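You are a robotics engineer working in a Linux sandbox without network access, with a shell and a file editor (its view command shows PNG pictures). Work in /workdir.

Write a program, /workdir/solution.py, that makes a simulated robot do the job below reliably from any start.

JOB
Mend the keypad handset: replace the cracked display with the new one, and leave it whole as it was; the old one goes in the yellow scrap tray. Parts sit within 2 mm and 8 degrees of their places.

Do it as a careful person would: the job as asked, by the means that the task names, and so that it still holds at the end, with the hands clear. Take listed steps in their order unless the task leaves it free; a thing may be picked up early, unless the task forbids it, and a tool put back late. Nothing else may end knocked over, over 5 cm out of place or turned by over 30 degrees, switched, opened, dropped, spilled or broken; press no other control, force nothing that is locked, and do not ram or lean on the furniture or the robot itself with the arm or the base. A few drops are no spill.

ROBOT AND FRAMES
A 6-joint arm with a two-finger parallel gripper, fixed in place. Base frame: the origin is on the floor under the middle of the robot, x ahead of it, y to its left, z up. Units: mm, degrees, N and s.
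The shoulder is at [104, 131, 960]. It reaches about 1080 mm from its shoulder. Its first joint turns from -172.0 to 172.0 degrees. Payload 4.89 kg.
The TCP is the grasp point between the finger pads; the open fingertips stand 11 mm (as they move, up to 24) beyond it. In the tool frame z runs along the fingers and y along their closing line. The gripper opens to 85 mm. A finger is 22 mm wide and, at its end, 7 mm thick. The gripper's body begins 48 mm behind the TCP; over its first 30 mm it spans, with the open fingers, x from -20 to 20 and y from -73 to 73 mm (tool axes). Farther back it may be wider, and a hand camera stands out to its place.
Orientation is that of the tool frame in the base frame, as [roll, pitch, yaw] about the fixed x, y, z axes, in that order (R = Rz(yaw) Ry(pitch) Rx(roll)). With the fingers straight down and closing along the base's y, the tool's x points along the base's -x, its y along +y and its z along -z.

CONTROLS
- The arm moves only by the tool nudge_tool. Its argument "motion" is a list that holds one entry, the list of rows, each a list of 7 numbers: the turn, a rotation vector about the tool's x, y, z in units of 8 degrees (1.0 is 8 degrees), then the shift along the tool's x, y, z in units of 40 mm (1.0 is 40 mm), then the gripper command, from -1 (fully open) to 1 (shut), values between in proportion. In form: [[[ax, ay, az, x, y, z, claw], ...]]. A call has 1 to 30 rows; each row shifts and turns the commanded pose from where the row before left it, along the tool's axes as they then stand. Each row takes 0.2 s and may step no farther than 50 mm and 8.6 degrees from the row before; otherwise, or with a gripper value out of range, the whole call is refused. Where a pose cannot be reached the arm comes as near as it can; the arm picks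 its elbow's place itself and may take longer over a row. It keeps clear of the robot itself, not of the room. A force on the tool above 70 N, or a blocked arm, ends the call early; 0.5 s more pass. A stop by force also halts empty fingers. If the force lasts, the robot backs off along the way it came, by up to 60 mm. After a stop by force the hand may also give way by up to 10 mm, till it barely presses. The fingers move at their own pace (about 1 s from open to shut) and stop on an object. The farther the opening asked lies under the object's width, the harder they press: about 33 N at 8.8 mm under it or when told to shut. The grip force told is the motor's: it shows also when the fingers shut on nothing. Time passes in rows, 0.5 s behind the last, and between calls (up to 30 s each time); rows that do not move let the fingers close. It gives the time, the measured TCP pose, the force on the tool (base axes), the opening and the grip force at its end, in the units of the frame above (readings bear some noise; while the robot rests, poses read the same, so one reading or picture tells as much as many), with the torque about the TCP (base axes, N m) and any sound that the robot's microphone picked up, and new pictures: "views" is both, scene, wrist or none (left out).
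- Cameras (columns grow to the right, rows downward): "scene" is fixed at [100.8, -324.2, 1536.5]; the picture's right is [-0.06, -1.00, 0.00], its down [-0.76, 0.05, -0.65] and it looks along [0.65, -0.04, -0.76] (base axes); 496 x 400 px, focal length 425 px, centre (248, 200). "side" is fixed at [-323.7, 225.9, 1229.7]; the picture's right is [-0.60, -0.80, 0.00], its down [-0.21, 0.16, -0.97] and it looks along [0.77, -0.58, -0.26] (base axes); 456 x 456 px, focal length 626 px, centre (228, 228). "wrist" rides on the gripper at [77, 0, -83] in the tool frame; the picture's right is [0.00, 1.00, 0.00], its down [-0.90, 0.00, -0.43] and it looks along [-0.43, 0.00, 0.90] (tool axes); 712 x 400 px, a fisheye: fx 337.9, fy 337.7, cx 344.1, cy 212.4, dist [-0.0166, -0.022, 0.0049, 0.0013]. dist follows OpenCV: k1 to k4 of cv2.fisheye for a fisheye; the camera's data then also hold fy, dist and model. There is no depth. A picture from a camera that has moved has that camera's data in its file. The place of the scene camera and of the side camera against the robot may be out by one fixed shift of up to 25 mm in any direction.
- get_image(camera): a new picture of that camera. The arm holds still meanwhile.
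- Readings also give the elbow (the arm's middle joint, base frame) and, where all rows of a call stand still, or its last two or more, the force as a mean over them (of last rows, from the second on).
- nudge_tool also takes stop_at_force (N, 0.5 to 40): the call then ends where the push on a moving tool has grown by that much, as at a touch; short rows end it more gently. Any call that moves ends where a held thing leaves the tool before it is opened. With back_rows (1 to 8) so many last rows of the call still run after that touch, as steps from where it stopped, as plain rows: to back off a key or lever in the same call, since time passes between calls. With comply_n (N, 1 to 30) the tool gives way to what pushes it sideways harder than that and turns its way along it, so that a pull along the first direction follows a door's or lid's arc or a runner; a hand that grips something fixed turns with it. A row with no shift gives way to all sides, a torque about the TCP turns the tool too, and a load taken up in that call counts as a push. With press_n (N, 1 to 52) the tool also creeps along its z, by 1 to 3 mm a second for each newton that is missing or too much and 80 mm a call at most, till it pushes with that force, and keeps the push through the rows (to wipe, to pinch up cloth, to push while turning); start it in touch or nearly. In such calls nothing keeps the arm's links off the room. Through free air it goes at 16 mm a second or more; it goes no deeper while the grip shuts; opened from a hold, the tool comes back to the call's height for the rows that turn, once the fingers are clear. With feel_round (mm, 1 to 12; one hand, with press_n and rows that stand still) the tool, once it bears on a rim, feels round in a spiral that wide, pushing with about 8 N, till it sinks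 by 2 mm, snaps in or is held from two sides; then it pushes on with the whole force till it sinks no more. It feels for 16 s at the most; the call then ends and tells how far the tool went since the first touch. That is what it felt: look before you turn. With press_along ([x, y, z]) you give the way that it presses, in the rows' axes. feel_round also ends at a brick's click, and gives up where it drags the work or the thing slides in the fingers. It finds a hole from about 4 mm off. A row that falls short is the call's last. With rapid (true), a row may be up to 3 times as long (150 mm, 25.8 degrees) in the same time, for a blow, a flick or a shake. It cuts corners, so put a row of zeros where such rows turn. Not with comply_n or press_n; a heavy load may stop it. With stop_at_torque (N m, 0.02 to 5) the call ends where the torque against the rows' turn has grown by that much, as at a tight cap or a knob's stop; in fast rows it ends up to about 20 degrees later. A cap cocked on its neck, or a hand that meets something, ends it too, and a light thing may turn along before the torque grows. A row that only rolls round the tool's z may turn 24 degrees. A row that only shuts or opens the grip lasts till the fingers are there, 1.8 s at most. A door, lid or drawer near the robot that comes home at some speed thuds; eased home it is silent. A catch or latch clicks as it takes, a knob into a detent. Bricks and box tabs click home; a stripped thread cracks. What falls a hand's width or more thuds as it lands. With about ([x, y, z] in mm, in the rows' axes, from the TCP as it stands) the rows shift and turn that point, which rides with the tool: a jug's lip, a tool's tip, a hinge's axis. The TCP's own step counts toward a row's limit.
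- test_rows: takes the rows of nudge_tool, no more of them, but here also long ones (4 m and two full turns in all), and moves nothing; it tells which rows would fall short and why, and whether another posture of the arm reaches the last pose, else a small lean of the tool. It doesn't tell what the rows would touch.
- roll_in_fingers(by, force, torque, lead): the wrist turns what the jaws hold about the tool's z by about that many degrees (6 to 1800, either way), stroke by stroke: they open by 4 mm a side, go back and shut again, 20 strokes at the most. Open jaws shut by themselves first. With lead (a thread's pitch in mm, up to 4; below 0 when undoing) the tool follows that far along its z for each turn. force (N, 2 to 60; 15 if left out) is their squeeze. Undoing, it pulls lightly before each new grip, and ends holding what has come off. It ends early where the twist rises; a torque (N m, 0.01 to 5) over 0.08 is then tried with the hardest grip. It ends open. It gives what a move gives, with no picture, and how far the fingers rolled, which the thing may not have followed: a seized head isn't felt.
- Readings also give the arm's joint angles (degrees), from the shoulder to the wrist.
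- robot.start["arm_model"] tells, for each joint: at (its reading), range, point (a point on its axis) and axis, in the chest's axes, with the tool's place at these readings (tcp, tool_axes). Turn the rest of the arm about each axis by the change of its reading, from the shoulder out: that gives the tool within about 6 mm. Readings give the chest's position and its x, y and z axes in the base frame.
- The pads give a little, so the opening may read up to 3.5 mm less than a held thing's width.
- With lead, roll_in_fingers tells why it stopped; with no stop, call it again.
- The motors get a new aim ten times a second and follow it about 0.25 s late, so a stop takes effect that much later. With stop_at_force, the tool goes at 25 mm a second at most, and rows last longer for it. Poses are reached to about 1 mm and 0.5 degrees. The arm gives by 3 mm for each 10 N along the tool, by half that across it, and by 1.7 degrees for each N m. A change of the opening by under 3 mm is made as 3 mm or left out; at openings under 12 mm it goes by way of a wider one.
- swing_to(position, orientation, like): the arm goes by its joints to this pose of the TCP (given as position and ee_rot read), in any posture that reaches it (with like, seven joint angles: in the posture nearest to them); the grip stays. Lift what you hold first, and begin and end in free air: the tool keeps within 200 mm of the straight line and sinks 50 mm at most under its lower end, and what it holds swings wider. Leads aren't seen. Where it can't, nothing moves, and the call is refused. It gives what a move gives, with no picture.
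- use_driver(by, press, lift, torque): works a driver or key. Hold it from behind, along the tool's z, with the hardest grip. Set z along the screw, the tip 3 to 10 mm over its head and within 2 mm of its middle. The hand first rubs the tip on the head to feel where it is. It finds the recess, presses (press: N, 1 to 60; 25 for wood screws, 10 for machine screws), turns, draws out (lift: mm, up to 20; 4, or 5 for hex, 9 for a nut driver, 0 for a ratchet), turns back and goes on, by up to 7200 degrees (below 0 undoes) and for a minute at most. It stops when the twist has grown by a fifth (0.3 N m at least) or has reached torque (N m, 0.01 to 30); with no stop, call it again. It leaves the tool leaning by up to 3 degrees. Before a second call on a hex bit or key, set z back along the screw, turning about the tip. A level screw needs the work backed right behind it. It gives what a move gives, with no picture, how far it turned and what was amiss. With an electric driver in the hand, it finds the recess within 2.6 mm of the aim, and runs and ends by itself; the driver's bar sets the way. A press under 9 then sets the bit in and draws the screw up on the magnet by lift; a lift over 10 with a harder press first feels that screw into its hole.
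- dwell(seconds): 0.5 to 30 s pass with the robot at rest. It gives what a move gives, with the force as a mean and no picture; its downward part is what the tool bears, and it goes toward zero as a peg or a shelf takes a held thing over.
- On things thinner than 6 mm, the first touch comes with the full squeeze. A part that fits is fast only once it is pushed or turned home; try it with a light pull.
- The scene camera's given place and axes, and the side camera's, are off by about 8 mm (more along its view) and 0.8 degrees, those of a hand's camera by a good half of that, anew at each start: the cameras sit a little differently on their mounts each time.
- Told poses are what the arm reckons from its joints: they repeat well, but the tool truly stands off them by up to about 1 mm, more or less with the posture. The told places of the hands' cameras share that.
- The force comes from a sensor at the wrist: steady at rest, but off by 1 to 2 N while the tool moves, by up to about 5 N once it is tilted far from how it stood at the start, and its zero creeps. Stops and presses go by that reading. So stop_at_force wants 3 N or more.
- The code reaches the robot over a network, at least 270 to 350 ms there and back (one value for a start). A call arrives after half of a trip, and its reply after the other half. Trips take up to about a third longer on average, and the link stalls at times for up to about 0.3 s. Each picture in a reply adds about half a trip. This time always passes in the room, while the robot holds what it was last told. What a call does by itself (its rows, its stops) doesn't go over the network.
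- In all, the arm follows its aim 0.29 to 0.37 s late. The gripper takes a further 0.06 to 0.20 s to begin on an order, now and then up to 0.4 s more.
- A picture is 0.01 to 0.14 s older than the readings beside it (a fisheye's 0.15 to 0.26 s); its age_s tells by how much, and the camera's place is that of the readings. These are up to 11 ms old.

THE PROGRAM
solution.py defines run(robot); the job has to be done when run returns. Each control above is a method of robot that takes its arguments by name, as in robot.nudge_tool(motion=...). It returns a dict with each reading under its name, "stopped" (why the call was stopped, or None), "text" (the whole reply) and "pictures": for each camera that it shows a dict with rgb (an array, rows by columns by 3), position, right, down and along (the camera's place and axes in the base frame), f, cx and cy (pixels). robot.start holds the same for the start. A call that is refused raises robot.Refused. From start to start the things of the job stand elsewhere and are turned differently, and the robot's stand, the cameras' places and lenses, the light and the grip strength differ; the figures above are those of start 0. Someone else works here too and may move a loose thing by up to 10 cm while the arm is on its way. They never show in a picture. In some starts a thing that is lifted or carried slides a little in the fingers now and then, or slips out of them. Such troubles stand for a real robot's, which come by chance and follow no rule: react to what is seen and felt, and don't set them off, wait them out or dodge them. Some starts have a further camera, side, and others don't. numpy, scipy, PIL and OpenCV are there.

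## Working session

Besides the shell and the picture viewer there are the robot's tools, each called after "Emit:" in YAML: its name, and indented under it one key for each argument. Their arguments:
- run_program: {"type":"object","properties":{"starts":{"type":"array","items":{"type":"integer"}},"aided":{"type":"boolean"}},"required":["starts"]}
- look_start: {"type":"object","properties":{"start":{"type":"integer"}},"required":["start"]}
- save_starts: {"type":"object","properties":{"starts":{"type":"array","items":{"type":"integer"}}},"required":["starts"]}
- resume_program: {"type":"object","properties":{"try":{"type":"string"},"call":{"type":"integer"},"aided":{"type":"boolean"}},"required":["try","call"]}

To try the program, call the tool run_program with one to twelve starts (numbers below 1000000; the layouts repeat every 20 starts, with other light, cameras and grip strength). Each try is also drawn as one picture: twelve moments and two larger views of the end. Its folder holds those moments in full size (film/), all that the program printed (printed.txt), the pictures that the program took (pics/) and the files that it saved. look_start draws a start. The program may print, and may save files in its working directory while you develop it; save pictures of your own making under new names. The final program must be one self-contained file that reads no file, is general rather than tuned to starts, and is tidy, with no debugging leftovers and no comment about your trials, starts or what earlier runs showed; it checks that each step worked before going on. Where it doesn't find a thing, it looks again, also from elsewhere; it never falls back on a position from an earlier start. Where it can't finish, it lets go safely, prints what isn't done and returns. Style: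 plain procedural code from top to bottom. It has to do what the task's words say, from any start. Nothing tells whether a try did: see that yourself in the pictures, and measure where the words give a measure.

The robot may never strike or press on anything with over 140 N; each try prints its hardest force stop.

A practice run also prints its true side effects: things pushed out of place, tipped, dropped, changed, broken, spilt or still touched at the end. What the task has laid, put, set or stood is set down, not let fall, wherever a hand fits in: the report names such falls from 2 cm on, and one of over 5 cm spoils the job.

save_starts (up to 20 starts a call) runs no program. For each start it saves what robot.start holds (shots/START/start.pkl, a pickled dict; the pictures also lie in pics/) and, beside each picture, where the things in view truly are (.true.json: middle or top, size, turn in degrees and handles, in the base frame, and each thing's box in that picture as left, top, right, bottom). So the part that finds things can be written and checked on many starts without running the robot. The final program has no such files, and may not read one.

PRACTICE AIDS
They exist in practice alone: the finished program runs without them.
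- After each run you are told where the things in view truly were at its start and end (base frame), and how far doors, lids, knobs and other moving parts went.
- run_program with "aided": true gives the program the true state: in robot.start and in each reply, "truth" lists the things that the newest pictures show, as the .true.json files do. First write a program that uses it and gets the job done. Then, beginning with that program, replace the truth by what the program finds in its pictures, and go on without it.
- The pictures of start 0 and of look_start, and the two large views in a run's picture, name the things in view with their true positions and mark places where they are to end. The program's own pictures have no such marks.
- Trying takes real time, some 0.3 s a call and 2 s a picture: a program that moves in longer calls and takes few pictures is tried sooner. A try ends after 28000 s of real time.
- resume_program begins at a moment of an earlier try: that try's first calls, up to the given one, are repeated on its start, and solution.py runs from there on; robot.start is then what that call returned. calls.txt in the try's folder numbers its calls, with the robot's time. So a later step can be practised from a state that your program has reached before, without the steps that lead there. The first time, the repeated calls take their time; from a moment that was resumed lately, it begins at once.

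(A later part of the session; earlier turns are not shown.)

```bash
cd /workdir; sed -n 1,420p dev/p2.py
```

```text
def locate(name, view, centre, span, turn, count=4, leans=((0, 0),)):
    """The pose of a thing in one view, within span and turn of the centre and at about one of the leans, or None."""
    thing, best, best_share = THINGS[name], None, THINGS[name]['sure']
    guesses = [centre]
    for lean in [frame(turn=[*lean, 0]) for lean in leans]:
        edges = leaning(view, thing['edges'], level(centre), lean) if tilt(lean) else thing['edges']
        guesses += [pose @ lean for pose in search(view, edges, level(centre), span, turn, count)]
    for guess in guesses:
        pose, share = fit([view], thing['edges'], guess, *FREEDOM.get(name, (6.0, 5.0)))
        rests = name in FREEDOM or -9 < pose[2, 3] - ground(plane(pose, 6, 6, step=6), name).min() < 30
        if share > best_share and rests and looks_like(name, view, pose):
            best, best_share = pose, share
    if best is not None and name not in ONE_WAY and abs(wrap(yaw(best) - yaw(centre))) > 90:
        best = best @ frame(turn=[0, 0, 180])
    return best


def follow(name, views):
    """Bring the place of the jig or the tray up to date; False if the views don't show it."""
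    thing = THINGS[name]
    pose, share = fit(views, thing['edges'], now[name], *FREEDOM[name])
    if share < thing['sure']:
        pose = locate(name, views[-1], now[name], 120, 45)
    if pose is not None:
        now[name] = level(pose, now[name][2, 3])
    return pose is not None


# ---------------------------------------------------------------- moving

def tool():
    return frame(now['reply']['position'], now['reply']['ee_rot'])


def send(rows, **options):
    """Run the rows (turn, shift) with the grip as it is set; False if the call was stopped."""
    motion = [[float(value) for value in (*np.divide(turn, 8), *np.divide(shift, 40), now['claw'])] for turn, shift in rows]
    reply = now['reply'] = now['robot'].nudge_tool(motion=[motion], **options)
    fell_short = apart(tool(), now['aim']) > 6 and np.linalg.norm(reply['contact_force']) < 8
    if reply['stopped'] or fell_short or 'comply_n' in options:
        now['aim'] = tool()
    now['heard'] += ''.join(line for line in reply['text'].splitlines() if 'heard' in line)
    return not reply['stopped']


def wrist_angle(pose):
    """About what the last joint reads at this pose; it cannot pass from 180 to -180."""
    x, y = pose[:2, 3] - AXIS
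    return wrap(np.degrees(np.arctan2(y, x)) + 168 - yaw(pose))


def travel(poses, **options):
    """Lead the tool through the poses, one a row; False if it was stopped."""
    for first in range(0, len(poses), 30):
        path = [now['aim']] + poses[first:first + 30]
        steps = [seen_from(before, after) for before, after in zip(path, path[1:])]
        now['aim'] = path[-1]
        if not send([(turn_of(step), step[:3, 3]) for step in steps], **options):
            return False
    return True


def path(start, target, step):
    """Poses along the straight way, at most step mm and 8 degrees apart, turning the way that the wrist can."""
    turn = wrap(yaw(target) - yaw(start))
    turn += 360 * round((wrist_angle(start) - wrist_angle(target) - turn) / 360)
    lean = turn_of(target @ np.linalg.inv(frame(turn=[0, 0, turn]) @ start))
    count = int(max(apart(start, target) / step, (abs(turn) + np.linalg.norm(lean)) / 8)) + 1
    poses = []
    for share in np.arange(1, count + 1) / count:
        pose = frame(start[:3, 3] + share * (target - start)[:3, 3], [0, 0, share * turn])
        pose[:3, :3] = Rotation.from_rotvec(share * lean, degrees=True).as_matrix() @ pose[:3, :3] @ start[:3, :3]
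        poses.append(pose)
    return poses


def move(target, step=40.0, **options):
    return travel(path(now['aim'], target, step), **options)


def settle(target, within):
    """Go to the target until the readings agree sideways; a small change of height wakes the joints for each try."""
    move(target, 10, stop_at_force=6)
    for attempt in range(10):
        if np.abs((tool() - target)[:2, 3]).max() <= within:
            return
        now['aim'] = frame(0.85 * (tool() - now['aim'])[:3, 3] * (1, 1, 0)) @ now['aim']
        move(raised(target, 1.2 * (attempt % 2 == 0)))


def open_to(gap, **options):
    now['claw'] = 1 - 2 * gap / 85
    travel([now['aim']], **options)


def board():
    return now['jig'][2, 3]


def rise(height):
    """Straight up, till the TCP is at least that high over the board."""
    if now['aim'][2, 3] < board() + height - 1:
        move(raised(now['aim'], board() + height - now['aim'][2, 3]), 20)


def over(pose, height, turn=0):
    """The tool pointing down over a pose, along it either way round, whichever turns the wrist less."""
    ways = [level(pose, board() + height) @ frame(turn=[0, 0, way]) @ HAND for way in (0, 180)]
    return min(ways, key=lambda way: abs(wrist_angle(way))) @ frame(turn=[0, 0, turn])


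def distance_out(points):
    return np.linalg.norm(points[..., :2] - AXIS, axis=-1)


def look(pose=None):
    """A wrist view from here, or with the empty hand open from that pose or as near to it as the arm reaches."""
    if pose is not None:
        rise(VIEW)
        now['claw'] = -1
        reach = REACH - (pose[2, 3] - board() - VIEW) / 5
        move(frame([*(pose[:2, 3] - AXIS) * min(0, reach / distance_out(pose[:3, 3]) - 1), 0]) @ pose)
    now['view'] = view_of(now['robot'].get_image(camera='wrist')['pictures']['wrist'], now['reply'])
    return now['view']


def survey(side=0):
    """A view of the whole mat from above."""
    return look(over(now['jig'], SURVEY) @ frame([45, side, 0]))


# ---------------------------------------------------------------- finding the handset and the camera's true mount

def rough_handsets():
    """Guesses of the handset's pose: from the pictures of the start, then from new ones taken around the robot."""
    for name, picture in sorted(now['robot'].start['pictures'].items()):
        yield from red_shapes(view_of(picture, now['robot'].start if name == 'wrist' else None))
    height = now['robot'].start['position'][2] + 80
    for bearing in (-30, -60, 0, 30, 60):
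        move(raised(now['aim'], height - now['aim'][2, 3]))
        move(frame([*AXIS, height], [0, 0, bearing]) @ frame([480, 0, 0], [0, 0, 180]) @ HAND)
        yield from red_shapes(look())
        yield from red_shapes(view_of(now['robot'].get_image(camera='scene')['pictures']['scene']))


def whole_handset(view, centre, span):
    """The pose of the closed handset in one view, and its agreement."""
    guesses = [search(view, HANDSET, centre @ frame(turn=[0, 0, way]), span, 8, 1)[0] for way in (0, 180)]
    return max((fit([view], HANDSET, guess, 20, 2) for guess in guesses), key=lambda result: result[1])


def mount_errors(change, views, mount, jig, found, slack):
    now['mount'] = mount @ frame(change[:3], change[3:6])
    pose = jig @ frame(change[6:9], [0, 0, change[9]])
    return np.concatenate([misses(view, HANDSET, pose, hits, 2) for view, hits in zip(views, found)] + [change / slack])


def fit_mount(views, found, height_slack):
    """Solve for the camera's mount and the jig's pose together; gives the worst view's agreement."""
    slack = np.array([5, 5, 5, 1, 1, 1, 20, 20, height_slack, 5])
    for _ in range(3):
        mount = now['mount']
        change = least_squares(mount_errors, np.zeros(10), method='lm', args=(views, mount, now['jig'], found, slack)).x
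        now['mount'] = mount @ frame(change[:3], change[3:6])
        now['jig'] = now['jig'] @ frame(change[6:9], [0, 0, change[9]])
        found = [match(view, HANDSET, now['jig'], 2) for view in views]
    return min(agreement(view, HANDSET, now['jig']) for view in views)


def calibrate(rough):
    """Learn the camera's mount from views around the handset, and their height from a touch on the jig's plate."""
    now.update(jig=rough, mount=np.eye(4))
    rise(SURVEY)
    view = survey()
    guesses = [rough] + red_shapes(view)[:1]
    pose, share = max((whole_handset(view, guess, 40) for guess in guesses), key=lambda result: result[1])
    if share < 0.65:
        return False
    now['jig'] = level(pose)
    views, found = [view], [match(view, HANDSET, pose, 2)]
    for side, height, turn in ((70, 80, 0), (-70, 80, 0), (0, 55, 80), (0, 55, -80), (0, 55, 0)):
        views.append(look(over(now['jig'], height, turn) @ frame([0, side, 0])))
        pose = whole_handset(views[-1], level(pose), 15)[0]
        found.append(match(views[-1], HANDSET, pose, 2))
    if fit_mount(views, found, 20) < 0.65:
        return False
    open_to(62)
    move(over(now['jig'], PLATE + tip(62) + 22), 10, stop_at_force=4)
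    touched = not move(over(now['jig'], PLATE + tip(62) - 25), 1.5, stop_at_force=4)
    gap = now['reply']['finger_gap']
    error = apply(tool(), np.array([[0, side * gap / 2, tip(gap)] for side in (1, -1)]))[:, 2].min() - PLATE - board()
    found = [match(view, HANDSET, now['jig'], 2) for view in views]
    now['jig'] = raised(now['jig'], error)
    rise(VIEW)
    return touched and abs(error) < 20 and fit_mount(views, found, 0.01) > 0.65


# ---------------------------------------------------------------- finding the parts and their places

def sightings(name):
    """Poses of what looks like the thing on and around the mat, seen from above and then from either side."""
    for side in (0, 130, -130):
        view = survey(side)
        follow('jig', [view])
        for height in ((MAT,) if name == 'tray' else (MAT + 4, 3)):
            centre = frame([*now['jig'][:2, 3], board() + height], [0, 0, yaw(now.get(name, now['jig']))])
            pose = locate(name, view, centre, 290, 180, 8)
            if pose is not None:
                yield level(pose, board() + MAT) if name == 'tray' else pose


def find(name):
    for now[name] in sightings(name):
        return
    raise RuntimeError('the %s was not found' % name)


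def lies_on(pose, height, within=1.2):
    return abs(pose[2, 3] - board() - height) < within and tilt(pose) < 2


def measure(name, guess):
    """Measure where a part lies, flat or leaning, from two close views of the guess; False if they don't show it."""
    thing, views = THINGS[name], [look(over(guess, VIEW, turn)) for turn in (60, 0)]
    if apart(now['jig'], guess) < 70:
        follow('jig', views)
    fits = []
    for span, count, leans in ((25, 4, [(0, 0)]), (60, 2, LEANS)):
        poses = [locate(name, view, guess, span, 25, count, leans) for view in views]
        fits += [fit(views, thing['edges'], pose, 5, 5, (8, 5, 3, 2, 2)) for pose in poses if pose is not None]
        pose, share = max(fits, key=lambda result: result[1], default=(None, 0))
        if share > thing['sure'] and tilt(pose) < 8:
            break
    if share < thing['sure'] - 0.12:
        return False
    now[name] = level(pose, board() + MAT) if lies_on(pose, MAT) else pose
    if name == 'glazed bezel' and min(max(agreement(view, rim, pose) for view in views) for rim in RIMS) < 0.25:
        now.update(stack=['bezel', 'window'], bezel=pose, window=pose @ frame([0, 0, 5]))
        raise RuntimeError('the window has left the bezel')
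    return True


def inspect(name):
    """Measure a part where it was last, or else wherever it is sighted."""
    if not measure(name, now[name]) and not any(measure(name, guess) for guess in sightings(name)):
        raise RuntimeError('the %s was not found' % name)


def other_parts(name):
    return [other for other in ['cover', *now['stack'], 'new display', now['old']] if other != name and other in now]


def ground(points, name):
    """How high the things of the job, without this part, reach at these points."""
    blocks = [(now[thing] @ frame([x, y, 0]), size) for thing in BLOCKS if thing in now for x, y, *size in BLOCKS[thing]]
    blocks += [(now[other], THINGS[other]['size']) for other in other_parts(name)]
    heights = np.full(points.shape[:-1], board() + MAT)
    for pose, (length, width, top) in blocks:
        x, y, _ = np.moveaxis(np.abs(apply(np.linalg.inv(level(pose)), points)), -1, 0)
        heights = np.where((x < length / 2) & (y < width / 2), np.maximum(heights, pose[2, 3] + top), heights)
    return heights


def free_spot(name):
    """A pose on the bare mat with room for the part and the fingers, near the jig and rather beside it than in front."""
    view = survey()
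    follow('jig', [view])
    follow('tray', [view])
    points = plane(now['jig'], 280, 280, MAT)
    free = bare_mat(view, points)
    for other in other_parts(name):
        x, y, _ = np.moveaxis(np.abs(apply(np.linalg.inv(now[other]), points)), -1, 0)
        free &= (x > 14) | (y > THINGS[other]['size'][1] / 2 + 14)
    length, width = THINGS[name]['size'][0] / 2, THINGS[name]['size'][1] / 2
    for margin in (7, 4, 2):
        x, y = np.abs(np.mgrid[-70:71, -70:71]) - margin
        room = (x <= length) & (y <= width) | (x <= 11) & (y <= width + 15) | (y <= 11) & (x <= min(length, 26) + 12)
        spots = []
        for turn, shape in ((0, room), (90, room.T)):
            fits = cv2.erode(free, shape.astype(np.uint8), borderValue=0).astype(bool) & (distance_out(points) < REACH)
            ways = np.linalg.norm(apply(np.linalg.inv(now['jig']), points[fits]) * (2, 1, 0), axis=1) + turn
            spots += [(way, turn, *place) for way, place in zip(ways, points[fits])]
        if spots:
            _, turn, *place = min(spots)
            ways = [frame(place, [0, 0, yaw(now['jig']) + way]) for way in (turn, -turn)]
            return min(ways, key=lambda way: abs(wrist_angle(way @ HAND)))
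    raise RuntimeError('the mat has no room for the ' + name)


def seat_of(name):
    return now['jig'] @ frame(THINGS[name]['seat'])


def tray_spot(name):
    """A pose on the tray's floor: in its middle, or nearer to the robot and leaning if that is out of reach."""
    spots = [now['tray'] @ frame([x, y, 3.5]) for x in (0, -12, 12) for y in (0, -20, 20)]
    spot = min(spots, key=lambda pose: max(distance_out(pose[:3, 3]), REACH))
    spot = over(spot, spot[2, 3] - board()) @ HAND
    x, y = (spot[:2, 3] - AXIS) / distance_out(spot[:3, 3])
    lean = np.arcsin(np.clip((distance_out(spot[:3, 3]) - REACH - 8) / 230, 0, 0.5))
    spot[:3, :3] = Rotation.from_rotvec(lean * np.array([y, -x, 0])).as_matrix() @ spot[:3, :3]
    return raised(spot, 28 * np.sin(lean))


def is_aside(name):
    return lies_on(now[name], MAT, 2) and plain_grip(name) is not None


def is_seated(name):
    off = seen_from(seat_of(name), now[name])
    in_place = np.abs(off[:2, 3]).max() < 1.1 and abs(off[2, 3]) < 0.8 and tilt(off) < 1.3 and abs(yaw(off)) < 2
    return in_place and (name != 'cover' or 'snap' in now['heard'])


# ---------------------------------------------------------------- handling the parts

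def fingertips(hand, gap):
    """Points on the ends of both fingers."""
    return np.array([plane(hand @ frame([0, side * (gap / 2 + 4.5), 0]), 12, 3, tip(gap), 2) for side in (1, -1)])


def grip_at(name, turn=0, shift=0.0, upright=False):
    """A grip across the part or (turned by 90) along it, shifted from its middle, square to it or as upright as can be.

    It tells by how much the surroundings keep the fingers too high, the tool's pose, the width gripped, and the pose
    that a flat part would have in that grip. Along the cover, the fingers take the bar between its openings.
    """
    thing, pose = THINGS[name], now[name] if tilt(now[name]) > 3 else level(now[name])
    length, width = thing['size'][:2] if turn == 0 else thing['size'][1::-1]
    middle, width = BAR if name == 'cover' and turn else (0, width)
    place = frame([middle, 0, 0], [0, 0, turn]) @ frame([shift * length, 0, 0])
    pose = pose @ place
    pitch = np.arctan2(pose[2, 0], pose[2, 2]) * upright
    pose = pose @ frame(turn=[0, np.degrees(pitch), 0])
    hand = pose @ frame([0, 0, thing['hold'] + tip(width)]) @ HAND
    tips = np.concatenate([fingertips(hand, width), fingertips(hand, width + 9)])
    blocked = max(0.0, (ground(tips, name) - tips[..., 2]).max() - 0.9)
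    part = raised(pose @ np.linalg.inv(place), -(0.5 + abs(shift)) * length * abs(np.sin(pitch)))
    return dict(blocked=blocked, hand=raised(hand, blocked), width=width, part=part, way=(turn, shift))


def plain_grip(name):
    """The grip that a part can be seated from, if it lies nearly flat with room at its sides."""
    grip = grip_at(name)
    return grip if tilt(now[name]) < 10 and grip['blocked'] < 0.6 and len(now['misses'][name]) < 2 else None


def any_grip(name):
    """The best grip on a part that has fallen awkwardly; grips like those that have missed count against it."""
    best, least = None, np.inf
    for turn in (0, 90):
        for shift in (0,) if name == 'cover' and turn else (0, -0.1, 0.1, -0.2, 0.2, -0.3, 0.3):
            grip = grip_at(name, turn, shift, upright=True)
            missed = sum(1.5 - abs(shift - was) for way, was in now['misses'][name] if way == turn)
            cost = grip['blocked'] + tilt(grip['hand']) / 15 + 2 * abs(shift) + turn / 300 + missed
            if cost < least:
                best, least = grip, cost
    return best


def gripping():
    return now['held'] is not None and now['reply']['grasp_force'] > 4


def holding():
    return gripping() and abs(now['reply']['finger_gap'] - now['width']) < 1.6


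def hold_at(pose):
    """The tool's pose that puts the held part at this pose."""
    return pose @ np.linalg.inv(now['held'])


def let_go(name):
    if now['held'] is not None:
        pose = tool() @ now['held']
        now[name] = level(pose, pose[2, 3] if gripping() else ground(pose[:3, 3], name))
    now['held'] = None
    open_to(now['width'] + 9)
    move(now['aim'] @ frame([0, 0, -12]), 4)
    rise(VIEW)


def pick(name, goal):
    """Grip the part and lift it a little; False if the hand holds nothing then."""
    if is_seated(name):
        now[name] = level(now[name], seat_of(name)[2, 3])
    grip = plain_grip(name) or any_grip(name)
    now['width'], part = grip['width'], grip['part']
    hands = [grip['hand'], grip['hand'] @ frame(turn=[0, 0, 180])]
    target = min(hands, key=lambda hand: max(abs(wrist_angle(hand)), abs(wrist_angle(goal @ seen_from(part, hand)))))
    move(raised(target @ frame([0, 0, -11]), board() + VIEW - 11 - target[2, 3]))
    open_to(now['width'] + 9)
    for _ in range(2):
        settle(target @ frame([0, 0, -11]), 0.5)
        move(target, 1.5, stop_at_force=4)
        short = -seen_from(target, tool())[2, 3]
        if short < 1.0:
            break
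    if short < min(2.5, THINGS[name]['size'][2]):
        open_to(now['width'] - THINGS[name]['squeeze'], comply_n=2)
        now.update(held=seen_from(tool(), part), part=name)
        move(raised(now['aim'], 5), 1.5)
    now['misses'][name] = [] if gripping() else now['misses'][name] + [grip['way']]
    if not gripping():
        let_go(name)
    return gripping()


def clearance(name, hand):
    """By how much the hand has to rise at this pose to pass just over everything, the rails on the mat included."""
    length, width, _ = THINGS[name]['size']
    points = np.concatenate([plane(hand @ now['held'], length / 2 + 4, width / 2 + 4, step=2).reshape(-1, 3),
                             fingertips(hand, now['width']).reshape(-1, 3)])
    return (np.maximum(ground(points, name), board() + MAT + 8) - points[:, 2]).max() + 5


def carry(name, goal):
```

```bash
cd /workdir; sed -n 420,600p dev/p2.py; cat dev/dbg.py; cat dev/emb.py; cat dev/mk.sh; ls dev runs
```

```text
def carry(name, goal):
    """Take the held part over the goal, low enough to survive a slip; False if it is lost on the way.

    It leaves and enters the handset from the side.
    """
    if not gripping():
        return False
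    ends = [seen_from(now['jig'], pose)[:2, 3] for pose in (now['aim'] @ now['held'], goal)]
    inner, outer = sorted(ends, key=lambda end: abs(end[1]))
    stops = [goal]
    if abs(inner[1]) < 20 and abs(inner[0]) < 40 and abs(outer[1]) > 60:
        stops.insert(0, now['jig'] @ frame([inner[0], 60 * np.sign(outer[1]), 0]))
    hands = [now['aim']]
    for stop in stops:
        hands += path(hands[-1], hold_at(stop), 12)
    needs = np.array([hand[2, 3] + clearance(name, hand) for hand in hands])
    index = np.arange(len(hands))
    hands = [raised(hand, (needs - 6 * np.maximum(abs(index - i) - 1, 0)).max() - hand[2, 3]) for i, hand in enumerate(hands)]
    return move(hands[0], 4) and travel(hands[1:]) and gripping()


def set_down(name, goal):
    """Carry the part to the goal, lower it till it bears, and let go."""
    carry(name, goal)
    if gripping():
        move(raised(now['aim'], board() + MAT - 15 - (now['aim'] @ now['held'])[2, 3]), 1.2, stop_at_force=4)
    let_go(name)


def bring(name, holder, goal_of):
    """Carry the part over its goal in the jig or the tray, and follow that if it has been moved; False if that fails."""
    for _ in range(3):
        goal = goal_of(name)
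        if not (carry(name, goal) and holding() and follow(holder, [look()])):
            return False
        if apart(goal, goal_of(name)) < 3:
            return True
    return False


def measure_held(name):
    """Bring the part's pose in the hand up to date from the last view; False if that doesn't show it there."""
    thing, view = THINGS[name], now['view']
    guess = view['tool'] @ now['held']
    fits = [fit([view], thing['edges'], pose, 1.0, 2.0, reaches) for reaches in ((3, 2, 2), (7, 4, 2, 2))
            for pose in [guess] + search(view, thing['edges'], guess, 10, 12, 2)]
    pose, share = max(fits, key=lambda result: result[1])
    if share < thing['sure'] - 0.18:
        return False
    if abs(pose[2, 3] - guess[2, 3]) < 1.8:
        pose = fit([view], thing['edges'], raised(pose, guess[2, 3] - pose[2, 3]), 0.03, 2.0, (3, 2, 2))[0]
    now['held'] = seen_from(view['tool'], pose)
    return True


def line_up(name):
    """Hold the part just over its seat, measured against the jig in the same views; False if that fails."""
    if not (bring(name, 'jig', seat_of) and measure_held(name)):
        return False
    move(hold_at(raised(seat_of(name), 6)), 4, stop_at_force=4)
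    if not (holding() and follow('jig', [look()]) and measure_held(name)):
        return False
    settle(hold_at(raised(seat_of(name), 4)), 0.2)
    return holding()


def touch_seat(name):
    """Lower the part till it bears; gives how high over its seat that is."""
    move(raised(now['aim'], seat_of(name)[2, 3] - 4 - (now['aim'] @ now['held'])[2, 3]), 1, stop_at_force=3)
    return (tool() @ now['held'])[2, 3] - seat_of(name)[2, 3]


def lay_in(name):
    """Set the part in its seat. If it bears on a rim, it is led round lightly till it drops; the cover is pushed home."""
    high = touch_seat(name)
    for radius in (0.9, 1.3, 1.7):
        if high > (2.3 if name == 'cover' else 1.0) and holding():
            centre = raised(now['aim'], -1.6)
            circle = [centre @ frame([radius * np.cos(turn), radius * np.sin(turn), 0]) for turn in np.arange(12) * np.pi / 3]
            travel([centre, *circle, centre])
            high = touch_seat(name)
    if name == 'cover' and high < 2.6:
        now['heard'] = ''
        for depth in (14, 6):
            if 'snap' not in now['heard'] and holding():
                move(raised(now['aim'], -depth), 1, stop_at_force=30)
        move(raised(now['aim'], tool()[2, 3] - now['aim'][2, 3] - 1), 3)
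    let_go(name)


# ---------------------------------------------------------------- the job

def put_aside(name):
    """Lay a part flat on the mat, with room at its sides."""
    for _ in range(8):
        goal = None if is_aside(name) else free_spot(name)
        inspect(name)
        if is_aside(name):
            return
        if goal is not None and pick(name, goal):
            set_down(name, goal)
    raise RuntimeError('the %s could not be laid aside' % name)


def scrap():
    """Lay the cracked display in the tray, whichever way up it is."""
    for _ in range(8):
        try:
            inspect(now['old'])
        except RuntimeError:
            other = 'upturned display' if now['old'] == 'cracked display' else 'cracked display'
            now.update({'old': other, other: now[now['old']]})
            inspect(other)
        name = now['old']
        if not follow('tray', [now['view']]):
            find('tray')
        x, y, z = seen_from(now['tray'], now[name])[:3, 3]
        if abs(x) < 32 and abs(y) < 47 and z < 7:
            return
        if pick(name, tray_spot(name)):
            set_down(name, tray_spot(name) if bring(name, 'tray', tray_spot) else now[name])
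    raise RuntimeError('the cracked display could not be laid in the tray')


def install(name):
    """Put a part in its seat on the handset."""
    for _ in range(7):
        inspect(name)
        if is_seated(name):
            return
        if plain_grip(name) is None:
            put_aside(name)
        if pick(name, seat_of(name)):
            if line_up(name):
                lay_in(name)
            else:
                set_down(name, now[name])
    raise RuntimeError('the %s could not be seated' % name)


def mend():
    """Each step first looks whether it is needed, so the whole can be run again after a mishap."""
    for name in ['cover'] + now['stack'][::-1]:
        put_aside(name)
    scrap()
    for name in ['new display'] + now['stack']:
        install(name)
    now.update({'stack': ['glazed bezel'], 'glazed bezel': seat_of('glazed bezel')})
    install('cover')


def run(robot):
    now.clear()
    now.update(robot=robot, reply=robot.start, mount=np.eye(4), claw=-1, held=None, heard='',
               misses={name: [] for name in THINGS}, stack=['glazed bezel'], old='cracked display')
    now['aim'] = tool()
    if not any(calibrate(rough) for rough in rough_handsets()):
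        print('Not done: the handset was not found, so nothing was changed.')
        return
    now.update({name: seat_of(name) for name in ('cover', 'glazed bezel', 'cracked display')})
    for _ in range(5):
        try:
            for name in ('new display', 'tray'):
                if name not in now:
                    find(name)
            mend()
            outcome = 'Done: the new display is in, the cover has snapped on and the cracked display lies in the tray.'
            break
        except (RuntimeError, robot.Refused) as trouble:
            outcome = 'Not done: the handset is not mended, because %s.' % trouble
            now['aim'] = tool()
            if now['held'] is not None:
                set_down(now['part'], now[now['part']])
    rise(150)
    print(outcome)


# ======== development hooks
import pickle as _pk, time as _tm, traceback as _tb, builtins as _bi
np.set_printoptions(suppress=True,precision=2,linewidth=220)
def angles(pose): return Rotation.from_matrix(pose[:3, :3]).as_euler('xyz', degrees=True)
_LOG=[]; _SH=[]; _T={}; _N=[0]; _D=[0]; _ST={}
_NAMES={'cover':'red front cover','bezel':'white display bezel','glazed bezel':'white display bezel','cracked display':'cracked display','new display':'new display','window':'clear display window','upturned display':'cracked display'}
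def _log(*x): _LOG.append('  '*_D[0]+' '.join(str(v) for v in x))
def _rel(T):
    R=seen_from(now['jig'],T); return f"{R[:3,3]} {angles(R)}"
def _state(): return _pk.loads(_pk.dumps({k:v for k,v in now.items() if k not in('robot','reply','view')}))
def _wrapf(name,after=None):
    f=globals()[name]
    def g(*a,**k):
        if name in ('pick','put_aside','scrap','install','find','lay_in','line_up','set_down'):
            _log('>',name,a[0] if a else '','call',_N[0],'t',now['reply']['time_s']); _ST[_N[0]]=_state()
        _D[0]+=1
        try: r=f(*a,**k)
        except RuntimeError as e: _log('ERROR',name,e); raise
        finally: _D[0]-=1
        if after: after(r,*a,**k)
        return r
    globals()[name]=g
class _Rob:
    def __init__(s,r): s.r=r; s.start=r.start; s.Refused=r.Refused
    def nudge_tool(s,**k):
        r=s.r.nudge_tool(**k); _N[0]+=1
        ex=[l[:60] for l in r['text'].split('\n') if not l.startswith(('time_s','position','ee_rot','contact_force','wrist_torque','finger_gap','grasp_force','joint','elbow','chest','mean force'))]
        ex=[l[:17] if 'the force on the tool ch' in l else l for l in ex]
        if ex or 'comply_n' in k or _VERB: _log('  #%d'%_N[0],r['position'],r['ee_rot'],'F',r['contact_force'],'gap',r['finger_gap'],r['grasp_force'],ex)
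        return r
    def get_image(s,**k):
        r=s.r.get_image(**k); _N[0]+=1
        if k['camera']=='wrist':
            _SH.append(dict({q:now['reply'][q] for q in ('position','ee_rot','finger_gap')},pic=r['pictures']['wrist'],truth=r.get('truth'),tag='c%d'%_N[0],now=_state()))
        for t in r.get('truth') or []: _T[t['name']]=t
        return r
_VERB=False
def _tr(name):
    t=_T.get(_NAMES.get(name)); return f"| true {t['centre']} {t['yaw']} {t['tilt']} est {now[name][:3,3]}" if t else ''
def _off(name,T=None):
    R=seen_from(seat_of(name),now[name] if T is None else T); return f"{R[:3,3]} {angles(R)}"
def _q(n):
    V=[view_of(s['pic'],s) for s in _SH[-2:]]
    return 'q '+str(np.array([agreement(v,THINGS[n]['edges'],now[n]) for v in V]))+(' rim '+str(np.array([agreement(v,r,now[n]) for r in RIMS for v in V])) if n=='glazed bezel' else '')+(' cr %.0f'%cracks(V[1],now[n]) if 'display' in n else '')
for _n,_a in dict(
    fit_mount=lambda r,*a:_log('mount',now['mount'][:3,3],angles(now['mount']),'jig',now['jig'][:3,3],round(yaw(now['jig']),2),'q',round(r,2)),
    measure=lambda r,n,g:_log('measure',n,'v%d'%(len(_SH)-1),*((_off(n),_q(n),_tr(n),'jig',now['jig'][:2,3],round(yaw(now['jig']),1)) if r else ('NOT SEEN at',_rel(g),_tr(n)))),inspect=None,any_grip=lambda r,n:_log('any grip: blocked %.1f'%r['blocked'],r['way'],_rel(r['hand']@HAND)),
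    find=lambda r,n:_log('found',n,_rel(now[n])),
    free_spot=lambda r,n:_log('spot',_rel(r)),
    measure_held=lambda r,n:_log('held',r,'v%d'%(len(_SH)-1),now['held'][:3,3],angles(now['held']@HAND),'q %.2f'%agreement(now['view'],THINGS[n]['edges'],now['view']['tool']@now['held'])),
    touch_seat=lambda r,n:_log('touch',_off(n,tool()@now['held'])),
    pick=lambda r,*a:(_log('picked',now['held'][:3,3]) if r else _log('PICK FAILED')),line_up=lambda r,*a:(None if r else _log('LINE-UP FAILED')),
    carry=lambda r,*a:(None if r else _log('LOST')),follow=lambda r,n,v:(None if r else _log('not followed',n)),
    calibrate=lambda r,*a:(None if r else _log('CALIBRATION FAILED')),
    put_aside=None,scrap=None,install=None,set_down=None,lay_in=None).items():
    if _n in globals(): _wrapf(_n,_a)
_DROP=[0.0,np.random.default_rng(0),False]
_travel,_carry=travel,carry
def travel(poses,**k):
    if _DROP[2] and len(poses)>5 and not k and _DROP[1].random()<_DROP[0]:
        i=int(_DROP[1].integers(1,len(poses)-1)); _DROP[2]=False; _travel(poses[:i]); c=now['claw']
        _log('SIMULATED DROP at',_rel(tool()@now['held'])); open_to(now['width']+6); now['claw']=c; _travel([now['aim']]); _travel(poses[i:i+3]); return False
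    return _travel(poses,**k)
def carry(*a):
    _DROP[2]=True
    try: return _carry(*a)
    finally: _DROP[2]=False
_run=run
def print(*x): _log('PRINT',*x); _bi.print(*x)
def run(robot):
    t0=_tm.time()
    try: (_exp if '_exp' in globals() else _run)(_Rob(robot))
    except Exception: print(_tb.format_exc())
    _log('END calls',_N[0],'pics',len(_SH),'t',now['reply']['time_s'],'real',round(_tm.time()-t0),'cpu',round(_tm.process_time()))
    open('log.txt','w').write('\n'.join(_LOG)+'\n'); _pk.dump(_SH,open('shots.pkl','wb')); _pk.dump(_ST,open('states.pkl','wb'))
import sys,pickle,base64
s=pickle.load(open(f'/workdir/runs/{sys.argv[1]}/states.pkl','rb'))[int(sys.argv[2])]
open('/workdir/dev/state.py','w').write(f"""
def _resume(robot):
    import base64
    now.clear(); now.update(_pk.loads(base64.b64decode({base64.b64encode(pickle.dumps(s))!r}))); now.update(robot=robot,reply=robot.start); _N[0]={sys.argv[2]}
""")
cd /workdir; cat dev/p1.py dev/p2.py dev/dbg.py "$@" > solution.py; python3 -c "import solution"
dev:
base.py
core.py
crop.py
dbg.py
dims.py
dims2.py
dims3.py
dr.py
e1.py
e10.py
e11.py
e2.py
e3.py
e4.py
e5.py
e6.py
e7.py
e8.py
e9.py
emb.py
fit.py
foc.py
geo.py
m.py
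mk.sh
mount.pkl
p1.py
p1_old.py
p2.py
p2_old.py
sheet.py
state.py
t1.py
t2.py
t3.py
t4.py
t5.py
t6.py
t7.py
vis.py
x1.py
x2.py
x3.py
x4.py

runs:
002_start0
003_start0
004_start0
005_start0
006_start0
007_start0
008_start0
009_start0
010_start0
011_start0
012_start1
012_start2
012_start3
012_start4
012_start5
012_start6
012_start7
012_start8
013_start0
014_start2
014_start7
015_start7
016_start7
017_start7
018_start2
019_start2
020_start21
020_start22
020_start23
020_start24
```

View /workdir/start0/pics/000_wrist.png

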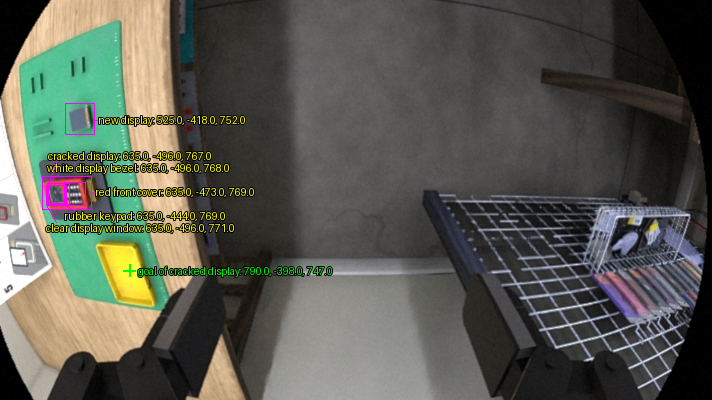

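```bash
cd /workdir; cat dev/dr.py dev/sheet.py dev/crop.py; cut -c1-210 runs/020_start24/log.txt | head -90
```

```text
import sys; sys.path.insert(0,'/workdir')
import solution as s; from solution import *; import pickle,time
def draw(v,items,s=4,r=(85,85),gain=1.5):
    im=cv2.resize(np.clip(v['rgb'][:,:,::-1]*gain,0,255).astype(np.uint8),None,fx=s,fy=s,interpolation=cv2.INTER_CUBIC)
    for M,T in items:
        i,q,n,w=match(v,M,T,1); uv=project(v,apply(T,M[i,:3]))
        for p,k in zip(uv,w): cv2.circle(im,(int((p[0]+.5)*s),int((p[1]+.5)*s)),2,(0,255,255) if k>0.4 else (255,0,255),-1)
    c=project(v,items[0][1][:3,3]); return cv2.getRectSubPix(im,(2*r[0]*s,2*r[1]*s),(c[0]*s,c[1]*s))[::-1,::-1]
_C={}
def load(run,i):
    if run not in _C:
        import glob; _C[run]=pickle.load(open(glob.glob(f'/workdir/runs/{run}*/shots.pkl')[0],'rb'))
    S=_C[run]; now.update(misses={n:[] for n in THINGS},old='cracked display',stack=['glazed bezel']); now.update(S[i]['now']); return view_of(S[i]['pic'],S[i])
def show(ims,c):
    while len(ims)%c: ims.append(ims[0]*0)
    cv2.imwrite('/workdir/pics/m.png',np.vstack([np.hstack(ims[i:i+c]) for i in range(0,len(ims),c)]))
import sys,pickle,cv2,numpy as np
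S=pickle.load(open(sys.argv[1],'rb')); c=int(sys.argv[2]); sc=float(sys.argv[3]); ims=[]
for i in map(int,sys.argv[4:]):
    im=np.ascontiguousarray(S[i]['pic']['rgb'][::-1,::-1,::-1]); im=cv2.resize(im,None,fx=sc,fy=sc,interpolation=cv2.INTER_AREA if sc<1 else cv2.INTER_CUBIC)
    cv2.putText(im,f"{i} {S[i].get('tag','')}",(5,18),0,0.6,(0,255,255),2); ims.append(im)
while len(ims)%c: ims.append(ims[0]*0)
cv2.imwrite('/workdir/pics/m.png',np.vstack([np.hstack(ims[i:i+c]) for i in range(0,len(ims),c)]))
import sys,pickle,cv2,numpy as np
# crop.py file cols scale x0 x1 y0 y1 idx...
S=pickle.load(open(sys.argv[1],'rb')); c=int(sys.argv[2]); sc=float(sys.argv[3]); x0,x1,y0,y1=map(int,sys.argv[4:8]); ims=[]
for i in map(int,sys.argv[8:]):
    im=np.ascontiguousarray(S[i]['pic']['rgb'][::-1,::-1,::-1][y0:y1,x0:x1]); im=cv2.resize(im,None,fx=sc,fy=sc,interpolation=cv2.INTER_AREA if sc<1 else cv2.INTER_CUBIC)
    cv2.putText(im,f"{i} {S[i].get('tag','')}",(5,18),0,0.6,(0,255,255),2); ims.append(im)
while len(ims)%c: ims.append(ims[0]*0)
cv2.imwrite('/workdir/pics/m.png',np.vstack([np.hstack(ims[i:i+c]) for i in range(0,len(ims),c)]))
  mount [ 1.49 -3.52  9.14] [-0.13 -0.11 -0.34] jig [ 634.9  -572.77  751.14] 89.83 q 0.88
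    #15 [634.9, -573.3, 769.3] [-179.8, 0.0, 89.7] F [0.4, 0.8, 1.7] gap 62.4 0.1 ['stopped in row 8:']
  mount [ 1.39  2.61 -3.64] [-0.12 -0.09 -0.33] jig [ 634.9 -572.8  765.3] 89.83 q 0.9
> find new display call 16 t 34.5
found new display [ 55.06 109.94 -15.41] [0.48 0.33 3.18]
> find tray call 18 t 36.8
found tray [  75.34 -155.21  -22.1 ] [ 0.    0.   -0.05]
> put_aside cover call 20 t 42.3
  spot [  1.  156.  -22.1] [ 0.  0. 90.]
    measure cover v10 [-0.05 -0.06  0.16] [-0.11 -0.14  0.03] q [0.88 0.97]  jig [ 634.75 -572.75] 89.7
  > pick cover call 26 t 55.0
      #33 [634.8, -573.3, 787.7] [179.9, -0.2, 89.9] F [-0.4, -0.4, 1.1] gap 48.0 26.3 []
      #34 [634.8, -573.3, 791.8] [179.9, -0.2, 89.9] F [0.9, 1.1, 1.1] gap 48.0 26.6 ['heard: pop']
  picked [ 0.42 -0.03 22.24]
  > set_down cover call 34 t 70.0
      #37 [479.7, -571.7, 765.7] [-179.9, -0.1, 179.8] F [0.0, 0.6, 1.2] gap 48.0 26.9 ['stopped in row 13']
    measure cover v12 [  0.92 155.28 -22.1 ] [ 0.  0. 90.] q [0.82 1.  ]  jig [ 634.75 -572.75] 89.7
> put_aside glazed bezel call 44 t 89.9
  spot [-20.  -98.  -22.1] [0. 0. 0.]
    measure glazed bezel v15 [-0.18  0.09 -0.3 ] [0.01 0.71 0.1 ] q [0.94 0.96] rim [0.8  0.58 0.53 1.  ]  jig [ 634.95 -573.13] 89.8
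  > pick glazed bezel call 50 t 101.0
      #58 [634.4, -596.1, 787.7] [179.9, 0.1, 90.4] F [0.3, 0.5, 1.0] gap 41.7 20.9 []
  picked [-0.17  0.34 22.4 ]
  > set_down glazed bezel call 59 t 116.6
      #62 [732.6, -593.7, 770.8] [-180.0, 0.1, 89.9] F [0.0, 0.4, 0.7] gap 38.2 13.6 ['stopped in row 10']
  spot [112.  153.  -22.1] [0. 0. 0.]
      ERROR measure the window has left the bezel
    ERROR inspect the window has left the bezel
  ERROR put_aside the window has left the bezel
> put_aside cover call 71 t 137.1
    measure cover v20 [  1.05 155.18 -22.1 ] [ 0.    0.   89.96] q [0.83 1.  ]  jig [ 634.7  -572.98] 89.8
> put_aside window call 75 t 146.5
  spot [112.  151.  -22.1] [0. 0. 0.]
    measure window v23 [  3.17 -97.45 -22.4 ] [11.   -0.34 -0.35] q [0.85 0.89]  jig [ 635.04 -572.99] 89.9
  > pick window call 81 t 157.9
    any grip: blocked 0.0 (90, 0) [-19.95 -97.45   2.47] [-0.34  0.   89.65]
      #86 [732.6, -593.4, 767.5] [179.7, 0.0, 179.6] F [0.2, 0.4, 0.5] gap 48.4 10.4 []
  picked [ 0.16  0.22 23.32]
  > set_down window call 87 t 176.4
      #90 [483.7, -460.5, 765.7] [179.7, 0.0, 179.6] F [0.3, 0.6, 0.9] gap 48.4 10.2 ['stopped in row 14']
  spot [113.   74.  -22.1] [ 0.  0. 90.]
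    measure window v26 [135.26 151.66 -27.1 ] [ 0.    0.   -0.59] q [0.91 0.89]  jig [ 634.86 -573.04] 89.8
> put_aside bezel call 99 t 202.1
  spot [113.   74.  -22.1] [ 0.  0. -0.]
    measure bezel v29 [  0.29 -62.01 -16.82] [16.46 -0.06  0.6 ] q [0.99 0.97]  jig [ 634.91 -572.77] 89.8
  > pick bezel call 105 t 212.6
    any grip: blocked 0.0 (90, 0.1) [-22.77 -58.07   5.66] [-0.06  0.   90.6 ]
      #111 [693.2, -595.7, 771.9] [-179.7, 0.3, -179.5] F [0.4, 1.4, 1.0] gap 51.1 21.6 []
  picked [-3.65  0.11 29.25]
  > set_down bezel call 112 t 232.0
      #115 [557.1, -459.5, 773.4] [-179.9, 0.1, -180.0] F [0.7, 1.1, 0.6] gap 51.1 21.7 ['stopped in row 14']
    measure bezel v31 [135.97  75.02 -22.1 ] [ 0.  0. -0.] q [0.89 0.9 ]  jig [ 634.91 -572.77] 89.8
> scrap  call 122 t 254.6
    measure cracked display v33 [-0.2   0.03 -0.42] [0.43 1.17 0.05] q [0.96 0.82] cr 29  jig [ 634.93 -572.92] 89.8
  > pick cracked display call 126 t 261.5
      #141 [634.9, -596.5, 788.2] [179.9, 0.2, 89.7] F [0.4, 1.2, 1.0] gap 33.9 10.5 []
  picked [ 0.46 -0.12 22.9 ]
  > set_down cracked display call 145 t 291.7
      #148 [789.6, -498.4, 770.1] [-180.0, 0.2, 89.7] F [0.8, 0.5, 1.3] gap 33.9 10.3 ['stopped in row 11']
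    measure cracked display v36 [  98.2  -154.07  -18.91] [0.96 1.57 0.05] q [0.71 0.76] cr 22  jig [ 634.93 -572.92] 89.8
> install new display call 155 t 308.3
    measure new display v38 [ 77.46 110.26 -15.73] [0.21 0.87 3.17] q [0.99 0.95] cr 1  jig [ 634.93 -572.92] 89.8
  > pick new display call 159 t 315.4
      #166 [525.2, -517.8, 771.6] [-179.9, 0.0, 93.1] F [0.3, 0.8, 0.6] gap 33.9 9.8 []
  picked [-0.25 -0.31 22.04]
  > line_up new display call 167 t 330.3
    held True v39 [-0.29 -0.18 20.18] [-0.4  -2.46  0.75] q 0.69
    held True v40 [ 0.7   0.49 20.2 ] [-2.85  0.55 -0.05] q 0.75
  > lay_in new display call 183 t 351.6
        #184 [635.1, -596.1, 789.0] [-177.4, 0.6, 89.8] F [-0.4, 1.3, 0.9] gap 33.9 9.3 ['stopped in row 4:']
    touch [-0.11  0.49  3.49] [-0.25  0.05  0.  ]
        #186 [635.8, -596.5, 789.0] [-177.3, 0.4, 89.7] F [-0.3, 0.4, 1.8] gap 33.9 10.0 ['stopped in row 4:']
    touch [-0.44 -0.17  3.49] [-0.15 -0.15 -0.1 ]
        #188 [635.4, -596.7, 789.0] [-177.3, 0.4, 89.7] F [0.2, 1.2, 1.6] gap 33.9 9.4 ['stopped in row 4:']
    touch [-0.64  0.22  3.49] [-0.15 -0.15 -0.1 ]
        #190 [635.3, -596.7, 789.0] [-177.3, 0.4, 89.7] F [1.3, 0.6, 1.5] gap 33.9 9.7 ['stopped in row 4:']
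    touch [-0.64  0.32  3.49] [-0.15 -0.15 -0.1 ]
    measure new display v42 [-0.4   0.05 -0.56] [ 0.22  0.84 -0.18] q [0.98 0.75] cr 1  jig [ 635.06 -572.86] 89.8
> install bezel call 197 t 379.3
    measure bezel v44 [136.03  75.07 -22.1 ] [ 0.   0.  -0.1] q [0.86 0.94]  jig [ 635.06 -572.86] 89.8
  > pick bezel call 201 t 386.1
      #207 [559.9, -459.2, 765.4] [-180.0, 0.4, 89.6] F [-0.5, 0.7, 0.2] gap 41.7 21.1 []
  picked [-0.21  0.47 22.21]
  > line_up bezel call 208 t 400.5
    held True v45 [-0.62 -0.08 22.19] [-0.73 -0.51  0.68] q 0.88
    held True v46 [-0.06 -0.19 22.2 ] [-0.79 -0.33  0.63] q 0.84
  > lay_in bezel call 222 t 420.1
        #223 [635.2, -595.8, 788.6] [-178.9, -0.6, 90.5] F [0.0, 0.2, 0.8] gap 41.7 20.7 ['stopped in row 5:']
    touch [-0.27  0.09  1.12] [ 0.31 -0.26  0.08]
        #225 [634.9, -595.9, 787.6] [-178.9, -0.6, 90.5] F [-0.1, 1.0, 0.9] gap 41.7 21.1 ['stopped in row 3:']
```

```bash
cd /workdir; python3 dev/crop.py runs/020_start24/shots.pkl 2 3 250 500 40 230 43 44 22 23; cut -c1-210 runs/020_start24/log.txt | sed -n 90,135p
```

```text
        #225 [634.9, -595.9, 787.6] [-178.9, -0.6, 90.5] F [-0.1, 1.0, 0.9] gap 41.7 21.1 ['stopped in row 3:']
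    touch [-0.38  0.39  0.12] [ 0.31 -0.26  0.08]
    measure bezel v48 [ 0.06  0.34 -0.25] [ 0.75 -0.55  0.06] q [0.93 0.92]  jig [ 635.02 -572.8 ] 89.9
> install window call 232 t 437.2
    measure window v50 [135.32 151.54 -27.1 ] [ 0.    0.   -0.53] q [0.91 0.89]  jig [ 635.02 -572.8 ] 89.9
  > pick window call 236 t 444.3
      #241 [484.2, -460.0, 767.7] [-180.0, 0.0, 89.5] F [-0.1, 1.3, 6.0] gap 35.9 4.3 []
      #242 [483.8, -459.5, 770.1] [179.9, -0.1, 89.5] F [-0.2, 0.8, 1.1] gap 34.3 0.0 ['stopped in row 4: the held thing left the tool; the commande']
  PICK FAILED
    measure window v52 [135.31 152.75 -27.1 ] [ 0.   0.  -0.5] q [0.89 0.92]  jig [ 635.02 -572.8 ] 89.9
  > pick window call 249 t 466.4
      #254 [482.1, -460.4, 767.5] [179.6, -0.1, 89.2] F [-2.1, 1.4, 6.6] gap 36.3 5.2 []
      #255 [482.4, -460.0, 770.1] [179.8, -0.1, 89.1] F [0.1, 0.4, 0.2] gap 34.3 0.0 ['stopped in row 4: the held thing left the tool; the commande']
  PICK FAILED
    measure window v54 [135.46 151.33 -27.1 ] [ 0.    0.   -1.18] q [0.83 0.87]  jig [ 635.02 -572.8 ] 89.9
  > put_aside window call 262 t 489.0
    spot [-19.  -97.  -22.1] [0. 0. 0.]
      measure window v57 [135.48 151.09 -27.1 ] [ 0.    0.   -1.22] q [0.9  0.91]  jig [ 634.74 -573.02] 89.8
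    > pick window call 268 t 499.0
      any grip: blocked 0.0 (90, 0) [112.48 151.09  -2.23] [-0.    0.   88.78]
        #273 [484.0, -460.1, 766.0] [179.8, 0.2, 178.7] F [-0.2, 0.2, 7.0] gap 46.4 5.6 []
        #274 [483.8, -459.8, 767.7] [180.0, 0.1, 178.7] F [0.1, 0.4, -0.1] gap 44.5 0.0 ['stopped in row 4: the held thing left the tool; the commande']
    PICK FAILED
    spot [-19.  -97.  -22.1] [0. 0. 0.]
      measure window v60 [137.37 151.11 -27.1 ] [ 0.    0.   -1.12] q [0.9  0.89]  jig [ 634.79 -573.42] 89.9
    > pick window call 283 t 528.5
      any grip: blocked 0.0 (90, 0) [114.37 151.11  -2.23] [-0.    0.   88.88]
        #294 [484.3, -459.5, 766.5] [180.0, -0.1, 178.7] F [-2.2, 0.5, 5.8] gap 45.2 3.0 []
    PICK FAILED
    spot [-19.  -97.  -22.1] [ 0.  0. -0.]
      measure window v63 [136.61 151.39 -27.1 ] [ 0.    0.   -1.34] q [0.91 0.86]  jig [ 634.84 -573.07] 89.9
    > pick window call 304 t 565.0
      any grip: blocked 0.0 (0, 0) [113.61 151.39  -0.77] [-0.    0.   -1.34]
        #309 [484.4, -458.9, 764.2] [179.7, 0.0, 88.9] F [-0.2, 0.6, 0.9] gap 48.4 0.3 ['stopped in row 9:']
        #310 [482.9, -459.2, 767.5] [179.4, 0.1, 88.9] F [-0.3, 0.7, 5.4] gap 35.9 4.0 []
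        #311 [483.1, -458.5, 769.8] [179.7, 0.0, 88.9] F [-0.4, 0.1, -0.2] gap 34.3 0.1 ['stopped in row 4: the held thing left the tool; the commande']
    PICK FAILED
    spot [-19.  -97.  -22.1] [0. 0. 0.]
      measure window v66 [136.28 150.73 -27.1 ] [ 0.    0.   -1.14] q [0.92 0.91]  jig [ 634.83 -573.13] 89.8
    > pick window call 320 t 592.7
      any grip: blocked 0.0 (90, 0) [113.28 150.73  -2.23] [-0.    0.   88.86]
        #335 [484.3, -459.7, 766.3] [-179.9, 0.2, 178.6] F [-0.1, 1.6, 6.7] gap 45.2 2.6 []
        #336 [484.0, -459.0, 768.8] [179.9, 0.2, 178.6] F [0.0, 0.8, 0.8] gap 44.5 0.1 ['stopped in row 4: the held thing left the tool; the commande']
    PICK FAILED
    spot [-19.  -97.  -22.1] [0. 0. 0.]
      measure window v69 [135.93 150.98 -27.1 ] [ 0.    0.   -1.49] q [0.91 0.91]  jig [ 635.05 -573.05] 89.8
```

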